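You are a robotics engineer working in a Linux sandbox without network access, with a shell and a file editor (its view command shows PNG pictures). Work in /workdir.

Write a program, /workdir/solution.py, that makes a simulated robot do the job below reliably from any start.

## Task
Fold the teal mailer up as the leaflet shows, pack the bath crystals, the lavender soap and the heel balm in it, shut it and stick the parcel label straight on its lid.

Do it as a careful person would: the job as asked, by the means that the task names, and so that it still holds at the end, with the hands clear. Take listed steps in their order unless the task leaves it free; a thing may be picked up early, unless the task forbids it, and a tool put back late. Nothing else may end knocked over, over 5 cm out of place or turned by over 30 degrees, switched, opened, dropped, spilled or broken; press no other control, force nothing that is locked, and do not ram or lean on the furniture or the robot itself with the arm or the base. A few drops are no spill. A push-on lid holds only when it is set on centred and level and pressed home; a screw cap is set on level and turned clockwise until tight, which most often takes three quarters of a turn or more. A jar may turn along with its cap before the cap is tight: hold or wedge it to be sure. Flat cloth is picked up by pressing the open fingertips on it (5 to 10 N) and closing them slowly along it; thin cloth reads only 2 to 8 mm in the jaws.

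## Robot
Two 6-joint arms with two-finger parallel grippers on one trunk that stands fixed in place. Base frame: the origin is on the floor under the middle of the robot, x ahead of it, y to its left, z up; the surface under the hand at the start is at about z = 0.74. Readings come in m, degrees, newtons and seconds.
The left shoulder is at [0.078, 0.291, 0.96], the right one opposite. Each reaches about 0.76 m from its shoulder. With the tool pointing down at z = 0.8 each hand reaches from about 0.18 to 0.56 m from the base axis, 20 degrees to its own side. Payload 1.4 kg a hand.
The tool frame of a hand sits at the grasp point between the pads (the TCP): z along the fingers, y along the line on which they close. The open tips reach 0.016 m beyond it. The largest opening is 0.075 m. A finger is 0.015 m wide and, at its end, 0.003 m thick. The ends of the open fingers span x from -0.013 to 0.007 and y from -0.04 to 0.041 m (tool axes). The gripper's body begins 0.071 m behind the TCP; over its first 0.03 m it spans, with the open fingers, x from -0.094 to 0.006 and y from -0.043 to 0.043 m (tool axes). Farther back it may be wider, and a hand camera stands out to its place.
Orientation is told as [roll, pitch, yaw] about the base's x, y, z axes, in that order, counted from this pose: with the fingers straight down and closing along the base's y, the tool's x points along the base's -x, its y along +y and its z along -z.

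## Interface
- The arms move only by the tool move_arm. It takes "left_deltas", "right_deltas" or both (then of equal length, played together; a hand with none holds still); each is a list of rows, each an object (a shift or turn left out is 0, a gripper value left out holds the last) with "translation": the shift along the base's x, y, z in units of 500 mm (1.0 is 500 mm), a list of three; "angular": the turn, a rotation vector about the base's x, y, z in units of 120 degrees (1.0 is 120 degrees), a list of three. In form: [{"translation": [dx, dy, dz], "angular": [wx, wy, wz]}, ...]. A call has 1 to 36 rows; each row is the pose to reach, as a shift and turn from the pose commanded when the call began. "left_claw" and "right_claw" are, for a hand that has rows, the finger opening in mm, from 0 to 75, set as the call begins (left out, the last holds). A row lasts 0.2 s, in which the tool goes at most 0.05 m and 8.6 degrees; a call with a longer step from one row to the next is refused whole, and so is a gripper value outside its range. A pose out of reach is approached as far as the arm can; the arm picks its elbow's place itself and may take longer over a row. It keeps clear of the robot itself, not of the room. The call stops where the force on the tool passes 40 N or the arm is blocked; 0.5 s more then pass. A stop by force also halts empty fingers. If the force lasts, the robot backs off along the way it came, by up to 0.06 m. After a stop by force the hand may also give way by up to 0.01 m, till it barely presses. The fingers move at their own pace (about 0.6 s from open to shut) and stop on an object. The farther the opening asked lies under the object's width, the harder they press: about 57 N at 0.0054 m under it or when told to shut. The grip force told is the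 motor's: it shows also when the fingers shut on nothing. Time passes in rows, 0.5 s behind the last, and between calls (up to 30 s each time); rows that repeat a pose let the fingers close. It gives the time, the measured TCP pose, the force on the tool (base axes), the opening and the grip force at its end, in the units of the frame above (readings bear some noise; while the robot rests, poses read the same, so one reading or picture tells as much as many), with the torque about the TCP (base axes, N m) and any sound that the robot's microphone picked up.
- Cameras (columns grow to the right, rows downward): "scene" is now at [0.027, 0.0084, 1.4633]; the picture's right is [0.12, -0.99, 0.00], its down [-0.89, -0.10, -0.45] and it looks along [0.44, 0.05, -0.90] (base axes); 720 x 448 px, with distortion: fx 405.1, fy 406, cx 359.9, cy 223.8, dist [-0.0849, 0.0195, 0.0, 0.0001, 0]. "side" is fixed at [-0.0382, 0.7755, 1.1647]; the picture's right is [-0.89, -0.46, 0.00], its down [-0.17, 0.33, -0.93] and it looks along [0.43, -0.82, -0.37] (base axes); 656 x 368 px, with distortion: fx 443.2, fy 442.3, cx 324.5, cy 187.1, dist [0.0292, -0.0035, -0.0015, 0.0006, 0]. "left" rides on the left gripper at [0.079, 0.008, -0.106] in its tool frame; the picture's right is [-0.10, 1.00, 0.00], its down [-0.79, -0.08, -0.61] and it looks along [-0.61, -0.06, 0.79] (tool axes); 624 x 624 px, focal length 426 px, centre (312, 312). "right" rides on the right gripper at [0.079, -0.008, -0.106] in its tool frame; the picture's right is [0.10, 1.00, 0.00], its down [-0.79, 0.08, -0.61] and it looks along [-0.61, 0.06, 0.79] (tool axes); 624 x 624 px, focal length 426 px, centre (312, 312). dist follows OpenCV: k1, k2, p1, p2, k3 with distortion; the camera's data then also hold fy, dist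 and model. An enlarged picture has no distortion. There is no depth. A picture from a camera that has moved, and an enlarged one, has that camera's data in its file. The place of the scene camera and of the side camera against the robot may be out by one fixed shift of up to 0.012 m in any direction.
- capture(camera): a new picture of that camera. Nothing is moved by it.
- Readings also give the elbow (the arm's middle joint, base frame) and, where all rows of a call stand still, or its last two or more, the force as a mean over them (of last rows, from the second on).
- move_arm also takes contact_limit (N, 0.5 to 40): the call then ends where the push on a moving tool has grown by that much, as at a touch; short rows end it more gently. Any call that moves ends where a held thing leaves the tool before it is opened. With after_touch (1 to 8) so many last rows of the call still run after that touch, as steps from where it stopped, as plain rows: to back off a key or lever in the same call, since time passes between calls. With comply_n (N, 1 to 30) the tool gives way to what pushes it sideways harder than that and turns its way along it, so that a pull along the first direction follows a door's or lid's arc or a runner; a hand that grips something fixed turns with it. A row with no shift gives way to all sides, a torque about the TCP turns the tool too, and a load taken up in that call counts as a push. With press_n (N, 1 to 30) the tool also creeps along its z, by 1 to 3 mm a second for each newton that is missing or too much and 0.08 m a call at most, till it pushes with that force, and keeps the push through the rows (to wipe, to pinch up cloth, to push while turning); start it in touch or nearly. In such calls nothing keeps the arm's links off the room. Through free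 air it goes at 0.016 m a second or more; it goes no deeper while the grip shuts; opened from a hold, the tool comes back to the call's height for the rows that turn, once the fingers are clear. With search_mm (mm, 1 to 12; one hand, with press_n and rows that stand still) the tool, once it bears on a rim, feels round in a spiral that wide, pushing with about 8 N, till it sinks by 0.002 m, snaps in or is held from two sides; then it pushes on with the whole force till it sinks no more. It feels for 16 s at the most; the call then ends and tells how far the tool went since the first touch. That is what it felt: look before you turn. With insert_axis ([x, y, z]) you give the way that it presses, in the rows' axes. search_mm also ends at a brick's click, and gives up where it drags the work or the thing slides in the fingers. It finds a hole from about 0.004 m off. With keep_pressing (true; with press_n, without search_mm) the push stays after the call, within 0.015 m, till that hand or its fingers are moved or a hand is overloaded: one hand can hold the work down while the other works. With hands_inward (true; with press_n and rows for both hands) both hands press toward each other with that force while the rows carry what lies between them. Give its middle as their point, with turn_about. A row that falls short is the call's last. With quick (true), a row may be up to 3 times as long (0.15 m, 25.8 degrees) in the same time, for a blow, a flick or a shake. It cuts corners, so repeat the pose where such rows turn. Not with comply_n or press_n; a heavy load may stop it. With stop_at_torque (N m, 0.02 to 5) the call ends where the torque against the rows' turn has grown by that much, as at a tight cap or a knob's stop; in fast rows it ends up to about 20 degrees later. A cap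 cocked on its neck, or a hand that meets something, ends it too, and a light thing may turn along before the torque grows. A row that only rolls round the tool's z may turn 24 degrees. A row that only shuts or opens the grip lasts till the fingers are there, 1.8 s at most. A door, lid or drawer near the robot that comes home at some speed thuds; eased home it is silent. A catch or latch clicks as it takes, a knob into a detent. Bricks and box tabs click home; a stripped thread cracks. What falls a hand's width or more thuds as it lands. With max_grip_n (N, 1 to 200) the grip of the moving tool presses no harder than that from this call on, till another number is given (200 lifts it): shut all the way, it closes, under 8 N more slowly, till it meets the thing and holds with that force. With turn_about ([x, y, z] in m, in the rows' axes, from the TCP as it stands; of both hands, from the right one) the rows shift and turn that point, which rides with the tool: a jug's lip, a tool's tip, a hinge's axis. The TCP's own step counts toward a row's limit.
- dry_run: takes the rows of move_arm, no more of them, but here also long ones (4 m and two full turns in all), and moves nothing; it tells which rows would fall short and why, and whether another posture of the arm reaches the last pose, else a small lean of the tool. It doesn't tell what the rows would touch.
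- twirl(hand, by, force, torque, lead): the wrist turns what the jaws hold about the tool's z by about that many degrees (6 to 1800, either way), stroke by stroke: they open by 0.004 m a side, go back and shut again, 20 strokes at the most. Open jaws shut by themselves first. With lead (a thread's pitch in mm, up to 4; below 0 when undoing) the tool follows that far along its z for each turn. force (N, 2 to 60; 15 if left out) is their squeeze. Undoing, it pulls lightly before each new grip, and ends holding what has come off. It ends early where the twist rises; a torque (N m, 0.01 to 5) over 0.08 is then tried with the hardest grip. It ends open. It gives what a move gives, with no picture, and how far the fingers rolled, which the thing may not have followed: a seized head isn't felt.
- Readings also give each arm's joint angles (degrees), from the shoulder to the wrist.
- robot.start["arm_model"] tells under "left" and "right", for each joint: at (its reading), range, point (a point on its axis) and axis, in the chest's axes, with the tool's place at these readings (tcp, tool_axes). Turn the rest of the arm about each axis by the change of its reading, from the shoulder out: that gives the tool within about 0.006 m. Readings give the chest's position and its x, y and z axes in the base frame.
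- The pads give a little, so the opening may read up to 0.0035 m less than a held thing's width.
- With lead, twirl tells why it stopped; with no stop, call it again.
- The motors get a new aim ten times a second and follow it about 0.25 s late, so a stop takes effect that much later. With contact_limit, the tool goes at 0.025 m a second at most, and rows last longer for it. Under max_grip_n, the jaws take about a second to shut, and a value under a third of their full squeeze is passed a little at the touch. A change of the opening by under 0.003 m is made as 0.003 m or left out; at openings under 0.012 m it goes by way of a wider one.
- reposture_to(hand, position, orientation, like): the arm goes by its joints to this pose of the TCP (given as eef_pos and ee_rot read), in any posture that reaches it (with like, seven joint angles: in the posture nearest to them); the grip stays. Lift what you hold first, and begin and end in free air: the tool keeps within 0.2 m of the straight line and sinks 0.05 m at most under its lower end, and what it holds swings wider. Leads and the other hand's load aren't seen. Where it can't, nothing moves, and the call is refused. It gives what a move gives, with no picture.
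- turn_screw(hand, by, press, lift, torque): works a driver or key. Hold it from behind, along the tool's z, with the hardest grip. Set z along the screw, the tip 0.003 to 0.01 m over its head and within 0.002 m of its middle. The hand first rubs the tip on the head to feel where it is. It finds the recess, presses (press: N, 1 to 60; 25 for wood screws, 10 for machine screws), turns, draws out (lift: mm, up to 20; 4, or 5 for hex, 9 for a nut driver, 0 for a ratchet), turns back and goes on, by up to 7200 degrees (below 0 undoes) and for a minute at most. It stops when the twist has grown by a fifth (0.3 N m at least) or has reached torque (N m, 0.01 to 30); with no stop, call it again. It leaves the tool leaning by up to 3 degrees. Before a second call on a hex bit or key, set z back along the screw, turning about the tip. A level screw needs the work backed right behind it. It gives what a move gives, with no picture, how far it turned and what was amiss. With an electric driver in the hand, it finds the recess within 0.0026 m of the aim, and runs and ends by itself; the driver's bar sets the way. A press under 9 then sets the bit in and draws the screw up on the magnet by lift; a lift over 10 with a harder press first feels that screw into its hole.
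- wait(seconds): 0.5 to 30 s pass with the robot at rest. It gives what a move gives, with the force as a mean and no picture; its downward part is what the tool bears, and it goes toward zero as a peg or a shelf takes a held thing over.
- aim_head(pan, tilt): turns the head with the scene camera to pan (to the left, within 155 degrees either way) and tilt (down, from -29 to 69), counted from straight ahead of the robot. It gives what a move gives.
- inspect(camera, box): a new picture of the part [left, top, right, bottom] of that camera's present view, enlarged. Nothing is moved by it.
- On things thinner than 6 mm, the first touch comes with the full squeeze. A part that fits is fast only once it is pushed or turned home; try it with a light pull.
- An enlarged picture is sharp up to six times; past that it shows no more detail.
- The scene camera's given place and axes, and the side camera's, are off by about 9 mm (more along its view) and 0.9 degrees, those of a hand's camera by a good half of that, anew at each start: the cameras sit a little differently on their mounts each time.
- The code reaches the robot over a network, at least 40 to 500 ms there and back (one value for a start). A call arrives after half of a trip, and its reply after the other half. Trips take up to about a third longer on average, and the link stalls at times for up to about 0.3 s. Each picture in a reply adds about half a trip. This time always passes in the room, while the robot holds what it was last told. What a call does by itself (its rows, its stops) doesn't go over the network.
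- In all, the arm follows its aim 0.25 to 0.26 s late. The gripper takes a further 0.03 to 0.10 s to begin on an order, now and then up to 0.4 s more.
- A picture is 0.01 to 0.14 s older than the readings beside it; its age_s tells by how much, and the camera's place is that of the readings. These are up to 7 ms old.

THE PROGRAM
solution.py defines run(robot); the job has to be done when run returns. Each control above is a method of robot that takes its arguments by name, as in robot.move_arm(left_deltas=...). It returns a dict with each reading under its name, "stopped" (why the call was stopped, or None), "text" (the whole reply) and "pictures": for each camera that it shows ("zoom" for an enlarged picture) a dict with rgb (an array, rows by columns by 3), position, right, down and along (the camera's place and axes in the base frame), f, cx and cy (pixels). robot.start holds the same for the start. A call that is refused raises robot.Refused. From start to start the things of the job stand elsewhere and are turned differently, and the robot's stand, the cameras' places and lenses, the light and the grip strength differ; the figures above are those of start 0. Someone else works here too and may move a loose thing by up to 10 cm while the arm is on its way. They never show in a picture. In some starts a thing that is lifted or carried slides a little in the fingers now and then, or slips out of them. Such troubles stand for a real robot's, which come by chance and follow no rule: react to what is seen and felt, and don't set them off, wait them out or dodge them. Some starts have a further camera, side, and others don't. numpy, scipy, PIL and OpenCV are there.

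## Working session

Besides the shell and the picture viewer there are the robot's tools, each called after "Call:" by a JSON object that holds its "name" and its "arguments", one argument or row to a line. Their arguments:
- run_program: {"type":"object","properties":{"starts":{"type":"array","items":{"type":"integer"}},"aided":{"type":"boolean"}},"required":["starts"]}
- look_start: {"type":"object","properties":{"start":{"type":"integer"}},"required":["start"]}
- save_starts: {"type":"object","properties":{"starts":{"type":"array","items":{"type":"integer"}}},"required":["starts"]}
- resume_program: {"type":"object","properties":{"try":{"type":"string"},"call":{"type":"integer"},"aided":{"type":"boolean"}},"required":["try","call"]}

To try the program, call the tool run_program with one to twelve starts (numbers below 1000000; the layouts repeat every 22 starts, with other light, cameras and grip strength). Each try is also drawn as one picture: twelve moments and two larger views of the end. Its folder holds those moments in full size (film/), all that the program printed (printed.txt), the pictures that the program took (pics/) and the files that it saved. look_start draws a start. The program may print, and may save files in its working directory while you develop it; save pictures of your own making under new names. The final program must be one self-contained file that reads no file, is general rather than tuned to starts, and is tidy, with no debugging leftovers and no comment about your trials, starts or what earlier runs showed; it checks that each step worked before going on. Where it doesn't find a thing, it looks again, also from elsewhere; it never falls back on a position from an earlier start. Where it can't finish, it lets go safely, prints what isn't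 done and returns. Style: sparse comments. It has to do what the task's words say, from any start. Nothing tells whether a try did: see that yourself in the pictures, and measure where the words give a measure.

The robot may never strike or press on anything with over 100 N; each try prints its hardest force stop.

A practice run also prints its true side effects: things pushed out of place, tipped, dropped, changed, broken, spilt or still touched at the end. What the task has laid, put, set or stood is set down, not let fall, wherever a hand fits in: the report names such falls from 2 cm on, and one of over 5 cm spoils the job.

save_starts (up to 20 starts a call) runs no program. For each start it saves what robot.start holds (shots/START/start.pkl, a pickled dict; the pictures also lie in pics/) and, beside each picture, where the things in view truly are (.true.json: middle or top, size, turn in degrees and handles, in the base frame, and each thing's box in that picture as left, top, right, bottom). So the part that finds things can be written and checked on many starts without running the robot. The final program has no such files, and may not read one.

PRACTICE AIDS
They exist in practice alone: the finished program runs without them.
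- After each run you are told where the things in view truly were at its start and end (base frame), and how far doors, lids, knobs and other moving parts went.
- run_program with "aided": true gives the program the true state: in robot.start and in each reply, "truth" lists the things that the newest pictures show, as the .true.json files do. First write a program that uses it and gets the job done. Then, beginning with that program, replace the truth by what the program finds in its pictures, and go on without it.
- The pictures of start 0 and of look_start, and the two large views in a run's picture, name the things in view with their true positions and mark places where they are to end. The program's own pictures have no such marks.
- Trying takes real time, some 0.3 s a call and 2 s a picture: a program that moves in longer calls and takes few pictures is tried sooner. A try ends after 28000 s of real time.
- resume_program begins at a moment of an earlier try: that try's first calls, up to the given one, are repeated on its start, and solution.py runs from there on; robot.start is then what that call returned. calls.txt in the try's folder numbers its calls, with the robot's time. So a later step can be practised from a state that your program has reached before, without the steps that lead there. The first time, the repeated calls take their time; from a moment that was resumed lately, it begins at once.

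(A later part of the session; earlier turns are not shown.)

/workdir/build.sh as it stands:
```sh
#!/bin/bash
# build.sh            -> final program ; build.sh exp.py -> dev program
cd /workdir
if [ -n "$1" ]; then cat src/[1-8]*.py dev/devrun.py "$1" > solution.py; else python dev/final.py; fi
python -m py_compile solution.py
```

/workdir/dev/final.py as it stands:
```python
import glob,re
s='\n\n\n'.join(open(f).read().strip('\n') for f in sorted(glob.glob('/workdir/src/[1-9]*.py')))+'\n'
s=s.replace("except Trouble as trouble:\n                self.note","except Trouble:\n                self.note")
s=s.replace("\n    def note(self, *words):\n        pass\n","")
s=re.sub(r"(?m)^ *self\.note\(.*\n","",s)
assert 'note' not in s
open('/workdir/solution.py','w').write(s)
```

```bash
cd /workdir; head -3 runs/109_start218/log.txt | cut -c1-700; grep -n "" runs/109_start218/log.txt | sed -n '34,88p' | cut -d: -f2- | cut -c1-130; echo ======; grep -E "^4[0-2][0-9] l" runs/108_start218/log.txt | sed -n '4,26p' | cut -c1-130
```

```text
383 WATCH front 86 _run_module_as_main _run_code run observe overview picture
{'x': np.float64(0.41116651964301115), 'y': np.float64(0.029434778438352717), 'yaw': np.float64(-1.4745987560925786), 'front': np.float64(86.0), 'front earL': np.float64(92.0), 'front earR': np.float64(92.0), 'back earL': np.float64(98.0), 'back earR': np.float64(96.0), 'innerL': np.float64(14.275954245989475), 'innerR': np.float64(11.606157687266528)} {'x': 0.411, 'y': 0.035, 'yaw': 0.0, 'tilt': 0, 'z': 0.0010000000000000009, 'innerL': 14.5, 'topL': 0.4, 'innerR': 14.4, 'front earL': 90.4, 'outerL': 0.0, 'topR': 0.4, 'outerR': -0.1, 'front earR': 90.6, 'back earL': 97.2, 'front': np.float64(85.98601278194369)}
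384 r 93,-95,130 at 88,-96,129 F0,0,0 w30.0  (411,35,0.0) beL=97 front=86
415 l -20,200,130 at -22,199,128 F2,-1,-0 w30.0  (408,34,0.0) back=56 front=86 innerL=14
416 l -151,387,210 at -156,385,208 F0,-1,0 w74.9  (408,34,0.0) back=56 front=86
417 r 19,-95,35 at 19,-96,37 F-3,0,10 w2.3  (410,34,1.0) back=90 front=86
418 r 19,-95,35 at 17,-94,35 F-3,-2,13 w2.3  (410,34,1.0) back=91 front=86
420 l 12,243,130 at 13,245,132 F-1,1,0 w0.0  (410,34,1.0) back=91 front=86 innerL=14
421 l 12,243,8 at 13,244,13 F-1,-0,1 w0.0  (410,34,1.0) back=91 front=86 innerL=14
422 l 12,243,8 at 14,244,9 F-1,0,1 w0.0  (410,34,1.0) back=91 front=86 innerL=14
423 l 12,220,7 at 11,224,7 F-0,1,2 w0.0  (410,34,1.0) back=91 front=86 innerL=14
424 l 12,214,22 at 14,217,26 F1,1,-1 w0.0  (410,34,1.0) back=91 front=86 innerL=25 outerL=2 topL=6
425 l 12,207,44 at 14,206,48 F1,2,-1 w0.0  (410,34,1.0) back=91 front=86 innerL=30 outerL=9 topL=8
426 l 12,200,62 at 11,198,61 F1,2,-1 w19.8  (410,34,1.0) back=91 front=86 innerL=31 outerL=20 topL=10
427 l 12,188,74 at 11,187,73 F1,2,-1 w39.9  (410,34,2.0) back=91 front=86 innerL=31 outerL=34 topL=10
428 l 12,174,79 at 11,172,80 F1,1,0 w57.8  (409,34,2.0) back=91 front=86 innerL=31 outerL=47 topL=10
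429 l 12,155,79 at 9,156,74 F-0,3,2 w71.8  (409,34,2.0) back=91 beL=89 front=86 innerL=28 outerL=61 topL=8
430 l 12,133,76 at 7,132,74 F-1,1,1 w71.8  (409,34,2.0) back=91 beL=89 front=86 feL=90 innerL=26 outerL=77 topL=7
431 l 12,113,68 at 9,112,69 F-1,1,2 w71.8  (409,34,2.0) back=91 beL=90 front=86 feL=90 innerL=26 outerL=90 topL=7
432 l 12,93,62 at 14,95,63 F-2,3,2 w65.7  (409,34,2.0) back=91 beL=90 front=86 feL=90 innerL=39 outerL=90 topL=25
433 l 12,77,62 at 18,77,67 F-1,2,1 w56.6  (409,33,2.0) back=91 beL=90 front=86 feL=90 innerL=42 outerL=90 topL=35
434 l 12,72,55 at 18,71,60 F-3,3,4 w60.0  (409,33,2.0) back=91 beL=90 front=86 feL=90 innerL=56 outerL=90 topL=37
435 l 12,74,44 at 15,73,43 F-0,2,3 w51.3  (409,33,2.0) back=91 beL=90 front=86 feL=90 innerL=82 outerL=90 topL=38
436 l 12,78,33 at 11,76,30 F1,1,2 w42.6  (409,32,2.0) back=91 beL=91 front=86 feL=90 innerL=103 outerL=90 topL=36
437 l 12,83,26 at 10,80,26 F-1,1,2 w32.7  (409,31,2.0) back=91 beL=91 front=86 feL=90 innerL=116 outerL=90 topL=35
438 l 12,89,23 at 9,86,23 F-1,1,4 w20.5  (409,31,2.0) back=91 beL=90 front=86 feL=90 innerL=130 outerL=90 topL=35
439 l 12,94,25 at 12,95,24 F3,-2,-6 w8.4  (409,32,2.0) back=91 beL=90 front=86 feL=90 innerL=124 outerL=90 topL=56
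440 l 12,94,19 at 13,95,23 F0,-2,1 w8.4  (410,32,2.0) back=91 beL=90 front=86 feL=90 innerL=122 outerL=90 topL=57
441 l 12,94,14 at 15,95,18 F-4,1,8 w9.1  (410,32,2.0) back=91 beL=90 front=86 feL=90 innerL=120 outerL=90 topL=60
442 l 12,94,14 at 15,95,18 F-5,1,13 w9.1  (410,32,2.0) back=91 beL=90 front=86 feL=90 innerL=119 outerL=90 topL=60
443 l 12,94,14 at 15,95,17 F-6,2,15 w9.1  (410,32,2.0) back=91 beL=90 front=86 feL=90 innerL=119 outerL=90 topL=60
444 l 12,94,14 at 14,95,16 F-5,1,17 w9.1  (410,32,2.0) back=91 beL=90 front=86 feL=90 innerL=119 outerL=90 topL=61
445 l 12,94,14 at 15,95,17 F-7,1,21 w9.1  (410,32,2.0) back=91 beL=90 front=86 feL=90 innerL=118 outerL=90 topL=61
446 l 12,94,14 at 15,95,17 F-6,2,22 w9.1  (410,32,2.0) back=91 beL=90 front=86 feL=90 innerL=118 outerL=90 topL=62
447 l 12,94,14 at 15,96,16 F-8,2,26 w9.1  (410,32,2.0) back=91 beL=90 front=86 feL=90 innerL=116 outerL=90 topL=63
448 l 12,94,14 at 14,96,14 F-9,1,29 w9.1  (410,32,2.0) back=91 beL=90 front=86 feL=90 innerL=114 outerL=90 topL=66
449 l 12,94,14 at 14,96,14 F-9,1,29 w9.1  (410,32,2.0) back=91 beL=90 front=86 feL=90 innerL=113 outerL=90 topL=67
449 seat 0.009 28.600 0 
450 l 12,94,25 at 15,95,22 F2,-2,-4 w8.4  (410,32,2.0 tilt1) back=91 beL=90 front=86 feL=90 innerL=114 outerL=90 topL=66
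451 l 12,94,19 at 15,95,20 F1,-2,0 w8.7  (410,33,2.0) back=91 beL=90 front=86 feL=90 innerL=114 outerL=90 topL=66
452 l 12,94,14 at 14,96,17 F-3,0,11 w9.1  (410,33,2.0) back=91 beL=90 front=86 feL=90 innerL=114 outerL=90 topL=66
453 l 12,94,14 at 15,96,17 F-4,2,14 w9.1  (410,33,2.0) back=91 beL=90 front=86 feL=90 innerL=114 outerL=90 topL=66
454 l 12,94,14 at 14,96,16 F-6,1,15 w9.1  (410,33,2.0) back=91 beL=90 front=86 feL=90 innerL=114 outerL=90 topL=66
455 l 12,94,14 at 14,96,16 F-7,1,19 w9.1  (410,33,2.0) back=91 beL=90 front=86 feL=90 innerL=114 outerL=90 topL=66
456 l 12,94,14 at 14,96,16 F-6,1,20 w9.1  (410,33,2.0) back=91 beL=90 front=86 feL=90 innerL=113 outerL=90 topL=66
457 l 12,94,14 at 14,96,16 F-7,1,26 w9.1  (410,33,2.0) back=91 beL=90 front=86 feL=90 innerL=113 outerL=90 topL=67
458 l 12,94,14 at 14,96,16 F-7,1,26 w9.1  (410,33,2.0) back=91 beL=90 front=86 feL=90 innerL=113 outerL=90 topL=67
459 l 12,94,14 at 13,97,13 F-8,1,29 w9.1  (410,33,2.0) back=91 beL=90 front=86 feL=90 innerL=112 outerL=90 topL=68
460 l 12,94,14 at 12,98,11 F-9,2,30 w9.1  (410,33,2.0) back=91 beL=90 front=86 feL=90 innerL=111 outerL=90 topL=69
461 l 12,94,14 at 12,98,11 F-9,2,32 w9.1  (410,33,2.0) back=91 beL=90 front=86 feL=90 innerL=111 outerL=90 topL=69
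462 l 12,94,14 at 12,98,11 F-9,3,32 w9.1  (410,33,2.0) back=91 beL=90 front=86 feL=90 innerL=111 outerL=90 topL=69
462 seat 0.009 32.200 0 
463 l 12,94,25 at 15,96,22 F1,-1,-4 w8.4  (410,34,2.0 tilt1) back=91 beL=90 front=86 feL=90 innerL=112 outerL=90 topL=68
464 l 12,94,19 at 14,97,20 F1,-2,0 w8.7  (410,34,2.0 tilt1) back=91 beL=90 front=86 feL=90 innerL=112 outerL=90 topL=68
465 l 12,94,14 at 14,97,16 F-3,2,12 w9.1  (409,34,2.0) back=91 beL=90 front=86 feL=90 innerL=112 outerL=90 topL=68
466 l 12,94,14 at 14,97,16 F-3,2,13 w9.1  (409,34,2.0) back=91 beL=90 front=86 feL=90 innerL=112 outerL=90 topL=68
467 l 12,94,14 at 14,98,15 F-4,2,17 w9.1  (409,34,2.0) back=91 beL=90 front=86 feL=90 innerL=112 outerL=90 topL=68
468 l 12,94,14 at 14,97,15 F-5,2,21 w9.1  (409,34,2.0) back=91 beL=90 front=86 feL=90 innerL=111 outerL=90 topL=69
======
403 l 12,200,62 at 12,199,62 F0,2,-2 w19.8  (382,27,0.0) back=90 beR=90 front=86 feR=90 innerL=31 innerR=14 outerL=21 topL=9
404 l 12,188,74 at 11,185,74 F-0,1,-2 w39.9  (382,27,1.0) back=90 beR=90 front=86 feR=90 innerL=33 outerL=34 topL=10
405 l 12,174,79 at 11,173,79 F0,2,-0 w57.8  (382,27,1.0) back=90 beR=90 front=86 feR=90 innerL=34 outerL=46 topL=10
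406 l 12,155,79 at 10,156,74 F-1,2,1 w71.8  (382,27,1.0) back=90 beL=90 beR=90 front=86 feR=90 innerL=31 outerL=61 topL=9
407 l 12,133,76 at 8,132,72 F-0,2,1 w71.8  (382,27,1.0) back=90 beL=90 beR=90 front=86 feL=90 feR=90 innerL=27 outerL=77 topL=7
408 l 12,113,68 at 9,110,69 F-1,2,2 w71.8  (382,27,1.0) back=90 beL=90 beR=90 front=86 feL=90 feR=90 innerL=28 outerL=90 topL=8
409 l 12,93,62 at 13,95,62 F-2,2,4 w65.7  (382,27,0.0) back=90 beL=90 beR=90 front=86 feL=90 feR=90 innerL=40 outerL=90 topL=26
410 l 12,77,62 at 19,78,67 F0,1,-0 w56.6  (382,27,0.0) back=90 beL=90 beR=90 front=86 feL=90 feR=90 innerL=40 outerL=90 topL=37
411 l 12,72,55 at 17,73,58 F-1,2,2 w60.0  (382,27,0.0) back=90 beL=90 beR=90 front=86 feL=90 feR=90 innerL=43 outerL=90 topL=50
412 l 12,74,44 at 14,73,43 F0,2,2 w54.0  (382,26,1.0) back=90 beL=91 beR=90 front=86 feL=90 feR=90 innerL=44 outerL=90 topL=71
413 l 12,78,33 at 10,77,31 F1,1,2 w44.1  (382,26,1.0) back=90 beL=91 beR=91 front=86 feL=90 feR=90 innerL=44 outerL=90 topL=90
414 l 12,83,26 at 10,82,26 F2,0,1 w31.9  (382,25,1.0) back=91 beL=91 beR=91 front=86 feL=90 feR=90 innerL=52 outerL=90 topL=98
415 l 12,89,23 at 10,86,25 F-3,1,7 w23.9  (381,25,1.0) back=91 beL=91 beR=91 front=86 feL=90 feR=90 innerL=62 outerL=90 topL=98
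416 l 12,95,25 at 15,94,26 F-0,-2,0 w8.7  (383,24,0.0) back=91 beL=90 beR=90 front=86 feL=90 feR=90 innerL=110 outerL=90 topL=70
417 l 12,95,19 at 15,94,25 F-5,1,10 w8.7  (383,24,0.0) back=91 beL=90 beR=90 front=86 feL=90 feR=90 innerL=110 outerL=90 topL=70
418 l 12,95,14 at 18,94,18 F-4,1,10 w9.5  (384,24,0.0) back=91 beL=90 beR=90 front=88 feL=90 feR=90 innerL=100 outerL=90 topL=80 h
419 l 12,95,14 at 19,94,16 F-3,-0,9 w9.1  (384,24,0.0) back=91 beL=90 beR=90 front=88 feL=90 feR=90 innerL=100 outerL=90 topL=80
420 l 12,95,14 at 19,95,15 F-5,1,15 w9.1  (384,24,0.0) back=91 beL=90 beR=90 front=88 feL=90 feR=90 innerL=100 outerL=90 topL=80
421 l 12,95,14 at 19,94,15 F-3,0,17 w9.1  (384,24,0.0) back=91 beL=90 beR=90 front=88 feL=90 feR=90 innerL=100 outerL=90 topL=80
422 l 12,95,14 at 19,94,15 F-4,0,18 w9.1  (384,24,0.0) back=91 beL=90 beR=90 front=88 feL=90 feR=90 innerL=100 outerL=90 topL=80
423 l 12,95,14 at 19,95,15 F-3,0,19 w9.1  (384,24,0.0) back=91 beL=90 beR=90 front=88 feL=90 feR=90 innerL=100 outerL=90 topL=81
424 l 12,95,14 at 19,95,14 F-5,1,24 w9.5  (384,24,0.0) back=91 beL=90 beR=90 front=88 feL=90 feR=90 innerL=93 outerL=90 topL=87
425 l 12,95,14 at 20,95,14 F-5,-0,26 w9.1  (384,24,0.0) back=91 beL=90 beR=90 front=88 feL=90 feR=90 innerL=90 outerL=90 topL=90
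```

```bash
cd /workdir; cat build.sh; cat src/60_fold*
```

```text
#!/bin/bash
# build.sh            -> final program ; build.sh exp.py -> dev program
cd /workdir
if [ -n "$1" ]; then cat src/[1-8]*.py dev/devrun.py "$1" > solution.py; else python dev/final.py; fi
python -m py_compile solution.py


LID_TOP = .0655


def crease_moment(angle, length):
    return length * (.22 + .013 * angle)


class Folder(Cell):
    """Turns the flat blank into an open box."""

    def angle(self, name):
        """Look how far a crease is folded."""
        self.observe()
        if self.state.get(name, 0) > 30:
            angles = np.arange(-10., 125, 2)
            fits = np.array([overlap(self.view, {**self.state, name: angle}) for angle in angles])
            lines = gauge(self.closer(self.spot(name, *PANELS[name][3].mean(0)), .24), self.state, name, angles)
            self.note('dump', name, angles, fits, lines)
            self.state[name] = angles[(np.minimum(fits + .003 - fits.max(), 0) * 30 + lines - .0004 * abs(angles - self.state[name])).argmax()]
        self.state = self.fitted(self.state, self.view, [name] * int(self.state.get(name, 0) < 45))[1]
        self.note('angle', name, self.state[name])
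        return self.state[name]

    def land(self, arm, p, R, opening):
        self.hover(arm, p + UP * .015, R, opening)
        if not arm.touch(p - UP * .012, R):
            raise Trouble('the card was not felt under the fingers')

    def pin(self, side, u, v):
        """Hold the blank down with both fingertips of one hand, which leans away from the other."""
        arm = self.arms[side]
        self.land(arm, self.at(u, v * side, CARD + .003), self.axes(-90 * side, 0, -30 * side), .075)
        arm.push((*arm.pose(), -UP * 20))
        arm.stay(4, press_n=25, keep_pressing=True, insert_axis=[0, 0, -1])
        self.track()

    def slide(self, x, y):
        """Drag the blank square to a place, with the fingertips of each hand on a side wall."""
        origin, spin, courses = self.at(0, 0), -self.state['yaw'], {}
        shift = vec(x, y, TABLE) - origin
        shares = np.r_[0, np.linspace(0, 1, int((norm(shift) + .14 * abs(radians(spin))) / .025) + 2)[1:], 1, 1]
        for side, arm in self.arms.items():
            p = self.at(-.02, .14 * side, CARD)
            way = shift + yawed(spin) @ (p - origin) - (p - origin)
            pull = 1.5 * way / max(norm(way), .01)

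            def course(lean):
                return [(origin + shift * k + yawed(spin * k) @ (p - origin), yawed(spin * k) @ self.axes(0, lean),
                         pull * (k > 0) - UP * 6, np.eye(3)) for k in shares]

            courses[arm] = arm.choose(course, (12, 22, 32, 0))
            self.hover(arm, p + UP * .008, courses[arm][0][1], .03)
        self.link.follow(courses, 4, LEVEL)
        self.state.update(x=x, y=y, yaw=0)
        self.link.push({arm: [course[-1][:2]] for arm, course in courses.items()})

    def settle_at(self, x, y, slack, move):
        """Move the mailer until it lies square at a place, asking a little less each time."""
        slacks = iter(slack + .003 * np.arange(9))

        def there():
            self.observe()
            slack = next(slacks)
            return np.hypot(self.state['x'] - x, self.state['y'] - y) < slack and abs(self.state['yaw']) < 2 + 130 * slack

        self.until('the mailer is not in its working place', there, move, 5)

    def bring(self, x, y, slack=.006):
        self.settle_at(x, y, slack, lambda: self.slide(x, y))

    def crease(self, arm, name, point):
        """A point on the crease of a lying panel, the way out over the panel, and along the crease from the arm."""
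        hinge, along = self.at(*point), self.way(*PANELS[name][2])
        return hinge, np.cross(UP, along), along * np.sign(along @ (hinge - arm.points[0]))

    def pry(self, arm, name, point, radius, leans):
        """Raise a lying panel a little: one fingertip pins its neighbour, the other grips its edge and tilts up."""
        hinge, out, away = self.crease(arm, name, point)
        slip = (.075 - radius) / 2

        def stroke(lean):
            def hand(tilt, opening=.075, force=0, lift=0, shift=0):
                R = tool_axes(out * sin(radians(tilt)) - UP * cos(radians(tilt)) + away * lean, -away)
                pivot = hinge + out * (shift - slip) + UP * (CARD + lift)
                return pivot + R[:, 1] * np.sign(R[:, 1] @ out) * opening / 2, R, -UP * force

            return [hand(-2, lift=.012), hand(-2), hand(-1, force=20),
                    *[hand(tilt, radius + .004, 20) for tilt in (-1, -1, -1, -1, 0, 1, 2, 3, 4, 12)], hand(30, radius, 20, shift=slip),
                    hand(30, .075, 12, shift=slip), hand(25, shift=slip), hand(-2, lift=.03)]

        path, caught = arm.choose(stroke, leans), 0
        self.hover(arm, *path[0][:2], .075)
        for _ in range(4):
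            arm.push(*path[1:3])
            arm.push(*path[3:-3], step=.004, opening=radius - .02, max_grip_n=17)
            caught += arm.width() > radius - .012
            arm.push(*path[-3:], opening=.075, step=.012)
            if caught == 2:
                break
        self.note('pry', name, caught, _ + 1)
        self.state[name] = 13

    def turn_over(self, arm, name, point, radius, length, tilt, peak):
        """Get the outer finger under a raised panel and lay the panel over until its crease has set."""
        hinge, out, away = self.crease(arm, name, point)
        start, inside = self.state[name], radius - .011
        along = -out * sin(radians(tilt)) - UP * cos(radians(tilt))
        depth = min(.011, (radius * sin(radians(start)) - .007) / cos(radians(tilt)))
        angles = np.linspace(start, peak, int((peak - start) / 11) + 2)

        def course(lean):
            R = tool_axes(along + away * lean, -away)

            def finger(r, angle, past=0, share=0, inward=0):
                frame = turn(np.cross(out, UP) * radians(angle))
                tip = hinge + frame @ out * r + along * past - R[:, 1] * np.sign(R[:, 1] @ out) * .02
                return tip, R, frame @ (UP - out * inward) * share * crease_moment(angle, length) / r, frame

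            return [finger(radius + .014, max(start - 9, 7)), finger(radius + .003, start, depth),
                    *[finger(radius - .001, a, depth, 1, .4) if a < 90 - tilt else finger(inside, a, 0, 1) for a in angles],
                    *[finger(inside, a, 0, k) for a, k in zip(np.linspace(peak, .5 * peak, 5), (1, .7, .4, .1, 0))],
                    finger(radius + .025, .5 * peak - 25)]

        stops = arm.choose(course, (.28, .42, .55, .7, .8))
        self.hover(arm, *stops[0][:2], .04)
        arm.push(stops[1][:3], step=.006)
        arm.follow(stops[2:-6])
        self.link.call('wait', seconds=DWELL)
        arm.push(*[stop[:3] for stop in stops[-6:]], step=.012)
        self.state[name] = peak - 58

    def stand_up(self, place, side, name, point, radius, length, leans, pin, tilt, peak):
        slacks = iter((.018, .018, .008, .008, .008))

        def work():
            self.bring(*place, next(slacks))
            if self.state[name] < 9:
                self.pry(self.arms[side], name, point, radius, leans)
            else:
                self.pin(-side, *pin)
                self.turn_over(self.arms[side], name, point, radius, length, tilt, peak)

        self.until(f'the {name} does not stand', lambda: self.angle(name) > peak - 64, work, 5)

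    def twist(self, side, peak=152):
        """Pinch a front ear from above and turn it in about its crease."""
        arm, name = self.arms[side], 'front ear' + SIDES[side]

        def hand(angle, lift=0):
            R, t = placed({**self.state, name: angle})[name]
            return R @ vec(-.089 - lift, .135 * side, 0) + t, tool_axes(R[:, 0], -side * R[:, 1])

        self.pin(-side, .02, .13)
        now = self.state[name]
        start, rest = max(now, 30), peak - 58
        self.hover(arm, hand(now, .04)[0], hand(start)[1], .036)
        arm.line((hand(now)[0], hand(start)[1]), tolerance=.003)
        arm.push(hand(start), step=.004, opening=0, max_grip_n=30)
        self.nip(arm, CARD, 30)
        arm.follow([(*hand(a), NO_LOAD, np.eye(3)) for a in np.linspace(start, peak, int((peak - start) / 25) + 2)[1:]], 5)
        self.link.call('wait', seconds=DWELL)
        arm.push(*[hand(a) for a in np.linspace(peak, rest, 5)], step=.012)
        arm.stay(2, opening=.03)
        arm.line(hand(rest, .06), tolerance=.02)
        self.state[name] = rest

    def raise_back(self, side):
        """The hands take turns at the back ears; the one of this side ends holding the wall up and the mailer down."""
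        def hand(who, angle, end, down=0):
            name = 'back ear' + SIDES[who]
            return self.spot(name, .093, .134 * who, **{'back': angle, name: 90}), self.axes(0, angle - end + 43), -UP * down

        now = self.state.get('back', 0)
        turns = [(who, end) for who, end in ((side, 27), (-side, 57), (side, 91)) if end > now + 10]
        for count, (who, end) in enumerate(turns):
            arm, other = self.arms[who], self.arms[-who]
            p, R, _ = hand(who, now, end)
            self.hover(arm, p + UP * .04, R, .03)
            arm.line((p, R), tolerance=.003)
            self.nip(arm, CARD, 60)
            if count:
                self.let_go(other, .03, -other.pose()[1][:, 2] * .05)
                self.clear(other)
            arm.push(*[hand(who, a, end, np.interp(a, (0, 25, 45), (0, 2, 6))) for a in np.linspace(now, end, 5)], step=.005)
            self.state['back'] = now = end
        self.arms[side].push(hand(side, 91, 91, 11))

    def roll(self, side):
        """The inner finger curls the side wall up and over, the outer one props it, the palm presses the tabs home."""
        arm = self.arms[side]

        def hand(v, z, tilt, opening, inward=0, down=0, lean=.8):
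            """The inner fingertip at v and z (mm)."""
            across = self.way(0, side * cos(radians(tilt)), -sin(radians(tilt)))
            R = tool_axes(self.way(lean, -side * sin(radians(tilt)), -cos(radians(tilt))), self.way(-1, 0))
            tip = self.at(.012, side * v / 1000, z / 1000)
            return tip + across * opening / 2000, R, self.way(0, -side * inward, -down), np.eye(3), opening / 1000

        def straddle(angle, tilt, down, lean=.8):
            """The inner fingertip on the inner wall, which hangs at this angle below level."""
            v, z = 90 - 45 * cos(radians(angle)), 66 - 45 * sin(radians(angle))
            return hand(v, z, tilt, (99.5 - v) / cos(radians(tilt)), 2.5, down, lean)

        def press(force, **jaws):
            (p, R), arm.lever = hand(90, 14, 0, 9, lean=1)[:2], PALM
            for down in np.arange(max(-arm.load[2], 8), 44, 2.5):
                if arm.push((p, R, self.way(.3, -.1 * side, -1) * down), **jaws) or norm(arm.force()) > force:
                    break
            arm.stay(2)

        def seat(grip, force):
            arm.push(hand(90, 25, 0, 9, lean=1)[:3], opening=0, max_grip_n=57)
            arm.push(hand(90, 19, 0, 9, lean=1)[:3], max_grip_n=35)
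            if .007 < arm.width() < .012:
                press(force, max_grip_n=grip)
            self.note('seat', arm.width(), arm.force()[2], self.link.clicks - clicks)
            if self.link.clicks > clicks:
                arm.push((*arm.pose(arm.goal), -UP * 6))
                arm.stay(2, opening=.014)
                press(33)
                return True

        clicks = self.link.clicks
        for _ in range(4):
            self.track()
            self.hover(arm, *hand(243, 8, 45, 0)[:2], 0)
            arm.push(hand(220, 7, 45, 0)[:2], step=.005)
            arm.follow([hand(214, 22, 45, 0, 1, -1), hand(207, 44, 45, 0, 1, -1.5), hand(193, 69, 45, 20, 1, -1.5),
                        hand(174, 88, 45, 40, 1.5, -1), hand(153, 100, 45, 58, 1.5, -.5), hand(130, 104, 45, 72, 1.5),
                        hand(108, 101, 45, 72, 2), hand(88, 93, 45, 72, 2, .5), hand(70, 85, 45, 66, 2, 1),
                        hand(54, 78, 35, 57, 2.5, 1.5), straddle(0, 22, 2), straddle(20, 15, 2.5),
                        straddle(40, 10, 2.5), straddle(58, 5, 2, .9), straddle(74, 0, 1.5, 1)], 3)
            home = seat(6, 30) or seat(9, 33) or seat(4, 35)
            self.let_go(arm, .03, UP * .07)
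            self.clear(arm)
            if home:
                self.state.update({name + SIDES[side]: 90 for name in ('outer', 'top', 'inner', 'front ear', 'back ear')}, front=90, back=90)
                return
        raise Trouble('the tabs of a side wall did not click home')

    def clamp(self, side, u, force=10):
        """Pinch a finished side wall and bear down on it."""
        arm, p, R = self.arms[side], self.at(u, .0947 * side, .04), self.axes(0, 33)
        self.hover(arm, p + UP * .04, R, .035)
        arm.line((p, R), tolerance=.003)
        self.nip(arm, .0095, 40)
        arm.push((p, R, -UP * force))

    def shift_box(self, x, y):
        def work():
            side = 1 if self.state['y'] + y > -.02 else -1
            arm, shut = self.arms[side], self.state.get('lid', 0) > 80
            point, axes = ((0, 0, LID_TOP), (-90 * side, 0, -25 * side)) if shut else ((-.02, .0947 * side, .04), (0, 33))
            if shut:
                self.hover(arm, self.at(*point) + UP * .01, self.axes(*axes), .06)
            else:
                self.clamp(side, point[0], 0)
            start = self.at(*point), self.axes(*axes), -UP * 5 * shut, np.eye(3)
            self.state.update(x=x, y=y, yaw=0)
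            arm.follow([start] + [(self.at(*point), self.axes(*axes), *start[2:])] * 3, 3, LEVEL)
            self.let_go(arm, .06 if shut else .035, UP * .05)

        self.settle_at(x, y, .01, work)

    def side_wall(self, side):
        """Roll a side wall in while the other hand holds the back wall's ear or the finished side."""
        sprung = {name + SIDES[side]: 33 for name in ('outer', 'top', 'inner')}
        if side == 1:
            if 'back' in self.state:
                self.observe('back', rivals=[{'back': back, **rival} for back in (10, 33) for rival in ({}, sprung)])
            self.raise_back(-1)
        else:
            self.observe(rivals=[{}, sprung])
            self.clamp(1, .005)
        self.roll(side)
        self.let_go(self.arms[-side], .02 if side == 1 else .035, UP * .05)

    def fold(self, ears, walls):
        self.bring(*ears)
        side = 1 if ears[1] < .075 else -1
        self.stand_up(ears, side, 'front', (-.059, .055 * side), .063, .19, (0, .2, .4), (.052, .075), 27, 147)
        for side in SIDES:
            name, slacks = 'front ear' + SIDES[side], iter((.018, .008, .008))
            self.until(f'the {name} is not folded in', lambda: self.angle(name) > 82,
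                       lambda: self.bring(*ears, next(slacks)) or self.twist(side))
        for side in SIDES:
            self.stand_up(ears, side, 'back ear' + SIDES[side], (.085, .095 * side), .054, .059, (.3, .42, .55, .7), (.02, .13), 33, 152)
        self.bring(*walls)
        for side, arm in self.arms.items():
            name = 'inner' + SIDES[side]
            self.until(f'the {name} wall does not lift', lambda: self.angle(name) > 9,
                       lambda: self.pry(arm, name, (0, .168 * side), .0605, (.25, .4, .55)))
        for side, tag in SIDES.items():
            self.until('a side wall is not rolled in', lambda: self.state.get('outer' + tag) == 90, lambda: self.side_wall(side), 2)
        if self.observe('lid') < .7:
            raise Trouble('the walls do not stand as they should')
```

```bash
cd /workdir; cat dev/d5b.py; cat dev/devrun.py | head -80; ls runs | tail -8; grep -n "seat" runs/109*/log.txt | head -20
```

```text
CAL=b'\x80\x04\x95\x02\x02\x00\x00\x00\x00\x00\x00\x8c\x16numpy._core.multiarray\x94\x8c\x0c_reconstruct\x94\x93\x94\x8c\x05numpy\x94\x8c\x07ndarray\x94\x93\x94K\x00\x85\x94C\x01b\x94\x87\x94R\x94(K\x01K\x06\x85\x94h\x03\x8c\x05dtype\x94\x93\x94\x8c\x02f8\x94\x89\x88\x87\x94R\x94(K\x03\x8c\x01<\x94NNNJ\xff\xff\xff\xffJ\xff\xff\xff\xffK\x00t\x94b\x89C0\xbd\x9c\xcc\x87Y\x05s?\x1d\x0b\xb1\x810|\x84?\xbb6JnB\xa7U\xbfn\x8a\xb2\xf1\xdeO\x81?\xd8\xb7]\x12HV\x81?\x99A\xafC\xa1J\x8d\xbf\x94t\x94b}\x94(K\x01h\x02h\x05K\x00\x85\x94h\x07\x87\x94R\x94(K\x01K\x06\x85\x94h\x0f\x89C0\xa2\xaa)m\xf9X\xa0??\x94\x14\x97\x00J\x81\xbf^s\x1f\r\x06\x08\x85?\xa7+\xaf\xd2i\xda\x9c\xbf\x87\x9aKJ\xf8f\x9d?@\xd3p\xf4V\xb1\xa4\xbf\x94t\x94bh\x02h\x05K\x00\x85\x94h\x07\x87\x94R\x94(K\x01K\x06\x85\x94h\x0f\x89C0g\xa7\x13\x7f\'\xf8S\xbf\xe9\xc4]\xf0\x89\xd8"?)#\x96\xa8\xac\x0eg\xbf\xcfj0\xfd_2\x91\xbfxO\x90\xc0\x94\xd3\x86\xbf\x82\xb7\x03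;c\xc1X?\x94t\x94b\x86\x94J\xff\xff\xff\xffh\x02h\x05K\x00\x85\x94h\x07\x87\x94R\x94(K\x01K\x06\x85\x94h\x0f\x89C0\xce^\xe2p]\xeb\x9e\xbf\x1eM\xefnHQ@?!\x01\xbf6@\x92\x88?D\x82\x0ez\xba>\x9c?\xf6\x8cb\xe1\x82\xcf\x9c\xbf\x9e\x15~K\x0fl\xa8\xbf\x94t\x94bh\x02h\x05K\x00\x85\x94h\x07\x87\x94R\x94(K\x01K\x06\x85\x94h\x0f\x89C0\xde\xe8\xcf\xd9!H|\xbf\x02\x89\xef\x16\x9dF??\xe7\xf4;\xb8<\xbcT?r\x06\xf3m\x0c$}\xbf|\x0c\x12\xa9\x9b y\xbf\xc3\xac\x07^\xb5\xa5_\xbf\x94t\x94b\x86\x94u\x86\x94.'
RESUME='108_start218/ck_wall.pkl'
def run(robot):
    wrap(Folder,'side_wall',['front','back','outerL','topL','innerL','front earL','back earL'])
    job=begin(robot,Labeller); job.link.n=382
    job.head_error,c=pickle.loads(CAL)
    for k,a in job.arms.items(): a.offset,a.mount=c[k]; a.resync()
    job.taken=((0,60),-1)
    so=sys.stdout; sys.stdout=open('log.txt','w',buffering=1)
    job.observe(); print(job.state,tstate(job.link.truth))
    try: job.side_wall(1)
    except Trouble as e: print('FAILED',e)
    sys.stdout=so

import os, pickle, sys, time, json, traceback
np.set_printoptions(precision=4, suppress=True, linewidth=200)
SHORT={'front wall':'front','back wall':'back','outer wall':'outer','wall top':'top','inner wall':'inner','lid wing':'wing'}
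def tname(n):
    n=n[12:]; tag=''
    if n.startswith('left '): n,tag=n[5:],'L'
    if n.startswith('right '): n,tag=n[6:],'R'
    return SHORT.get(n,'tuck' if 'tuck' in n or 'flap' in n else n)+tag
def tstate(truth):
    s={}
    for t in truth:
        if t['name']=='teal mailer': s.update(x=t['centre'][0],y=t['centre'][1],yaw=wrapped(t['yaw']+90),tilt=t['tilt'],z=t['centre'][2]-.741)
        if 'now' in t: s[tname(t['name'])]=t['now']
    for t in truth:
        for w,k in(('front',1),('back',-1)):
            if t['name'].endswith(w+' ear') and 'axis' in t:
                a=np.array(t['axis']); a=a*np.sign(a[2]) if abs(a[2])>.3 else None
                if a is not None and w not in s: s[w]=90+k*np.degrees(np.arcsin(a[0]))
    for t in truth:
        if t['name'].endswith('lid wing') and 'lid' not in s and 'yaw' in s:
            a=np.array(t['axis'])@yawed(s['yaw'])*(1 if 'left' in t['name'] else -1); s['lid']=-np.degrees(np.arctan2(a[0],a[2]))+90-s.get('back',90)
    return s
ONLY=None
def brief(s):
    s={k:v for k,v in s.items() if not(k[:-1] in('front ear','back ear','outer','top','inner') or k in('front','back')) or abs(v-90)>3.5 or ONLY}
    o='(%.0f,%.0f,%.1f'%(s['x']*1e3,s['y']*1e3,s['yaw']) if 'x' in s else '('
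    if s.get('tilt'): o+=' tilt%d'%s['tilt']
    return o+') '+' '.join('%s=%.0f'%(k.replace('front ear','fe').replace('back ear','be'),v) for k,v in sorted(s.items()) if k not in("x","y","z","yaw","tilt") and abs(v)>1.5 and (ONLY is None or k in ONLY))
_call=Link.call
def _logged(self,name,**args):
    r=_call(self,name,**args); self.n=getattr(self,'n',0)+1
    if 'truth' in r: self.truth=r['truth']
    job=self.job
    if 'truth' in r and not job.verbose:
        T=tstate(r['truth']); W=self.__dict__.setdefault('watch',{})
        if 'front' in T and abs(T['front']-W.get('front',0))>2 and 'back earL' in job.state:
            W['front']=T['front']; print(self.n,'WATCH front %.0f'%T['front'],*[f.name for f in traceback.extract_stack()[-9:-1] if f.name[0]!='<'])
    if name=='move_arm' and job.verbose:
        for a in job.arms.values():
            if a.name+'_deltas' in args:
                F=yawed(job.state['yaw']) if job.state else np.eye(3); o=job.at(0,0) if job.state else 0
                L=lambda p:'%.0f,%.0f,%.0f'%tuple(F.T@(p-o)*1e3)
                extra=[l for l in r['text'].split('\n') if not l.startswith(('left_','right_','time_s','chest','head','left joints','right joints','stopped','stops so'))]
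                print(self.n,a.name[0],L(a.pose(a.goal)[0]),'at',L(a.pose()[0]),'F%.0f,%.0f,%.0f'%tuple(F.T@a.force()),'w%.1f'%(a.width()*1e3),(r['stopped'] or '')[:120],*([np.round(degrees(a.aim-a.read()+np.r_[a.force(),r[a.name+'_torque']-np.cross(a.pose()[1][:,2]*TIP,a.force())]@a.chain(a.read())[2]/STIFFNESS),1)] if job.verbose==2 else []),brief(tstate(getattr(self,'truth',[]))),*extra)
    return r
Link.call=_logged
def _note(self,*w):
    if w[0] in QUIET: return
    if w[0]=='dump':
        _,name,A,F,Ls=w; k=np.argmax(Ls); self.dump=' line %.2f@%d fit-ok %d..%d'%(Ls[k],A[k],*A[F>F.max()-.003][[0,-1]])
        pickle.dump((w,self.state,self.head_error,tstate(getattr(self.link,'truth',[]))),open('gauge%d.pkl'%self.link.n,'wb')); return
    T=tstate(getattr(self.link,'truth',[])); extra=''
    if w[0] in('observe','track'):
        if T and 'x' in T:
            S=w[1]; e=(S['x']-T['x'],S['y']-T['y'],wrapped(S['yaw']-T['yaw']))
            e=np.array(e); e,self.e0=e-getattr(self,'e0',0),e
            if np.hypot(*e[:2])<.004 and abs(e[2])<2 and (w[3]>1.06 if len(w)>3 else w[2]>.5): return
            w=(w[0],brief({k:S[k] for k in('x','y','yaw')}),*w[2:],'TRUE',T)
        else:
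            if (w[3]>1.06 if len(w)>3 else w[2]>.5): return
    if w[0]=='angle': extra='true %s @(%.0f,%.0f,%.0f)'%(T.get(w[1]),self.state['x']*1e3,self.state['y']*1e3,self.state['yaw'])+self.__dict__.pop('dump','')
    if w[0]=='TROUBLE': extra=brief(T)
    print(getattr(self.link,'n',0),' '.join(('%.3f'%x if isinstance(x,float) else brief(x) if isinstance(x,dict) else str(x)) for x in w),extra)
QUIET=['survey','adjust']
Cell.note=_note
def save(job,name):
    job.ck=name
    d={k:v for k,v in job.__dict__.items() if k not in('link','arms','shots')}
    arms={s:{k:v for k,v in a.__dict__.items() if k!='link'} for s,a in job.arms.items()}
    d['_link']=dict(obstacles=[(b.foot,b.yaw,b.size) for b in job.link.obstacles],moves=job.link.moves,casts=job.link.casts); d['sightings']={}; d['view']=None; d['taken']=(d['taken'][0],-1)
    pickle.dump((d,arms,job.link.n,job.link.last),open('ck_%s.pkl'%name,'wb'))
    print('CK',name,job.link.n,'| est',brief(job.state),'| true',brief(tstate(getattr(job.link,'truth',[]))))
def begin(robot,cls):
    if 'arm_model' in robot.start and robot.start['time_s']<.5:
        job=cls(robot); job.link.n=0
    else:
        d,arms,n,last=pickle.load(open('/workdir/runs/'+RESUME,'rb'))
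        job=cls.__new__(cls); job.__dict__.update(d); robot.start.setdefault('pictures',{}); job.link=Link(robot); job.link.casts=dict(scene=1,left=1,right=1); job.link.n=n; job.arms={}; job.link.__dict__.update(d.get('_link',{})); job.link.obstacles=[Block(*b) for b in job.link.obstacles]
        if 'left_joint angles' not in robot.start: job.link.last=last
105_start221
105_start222
105_start223
106_start218
107_start218
108_start207
108_start218
109_start218
68:449 seat 0.009 28.600 0 
82:462 seat 0.009 32.200 0 
97:476 seat 0.009 36.100 0 
138:517 seat 0.009 31.900 0 
154:532 seat 0.009 33.800 0 
169:546 seat 0.009 34.100 0 
210:586 seat 0.009 29.300 0 
225:600 seat 0.009 32.400 0 
240:614 seat 0.009 35.000 0 
277:650 seat 0.008 26.200 0 
293:665 seat 0.008 31.600 0 
310:681 seat 0.008 33.100 0 
```

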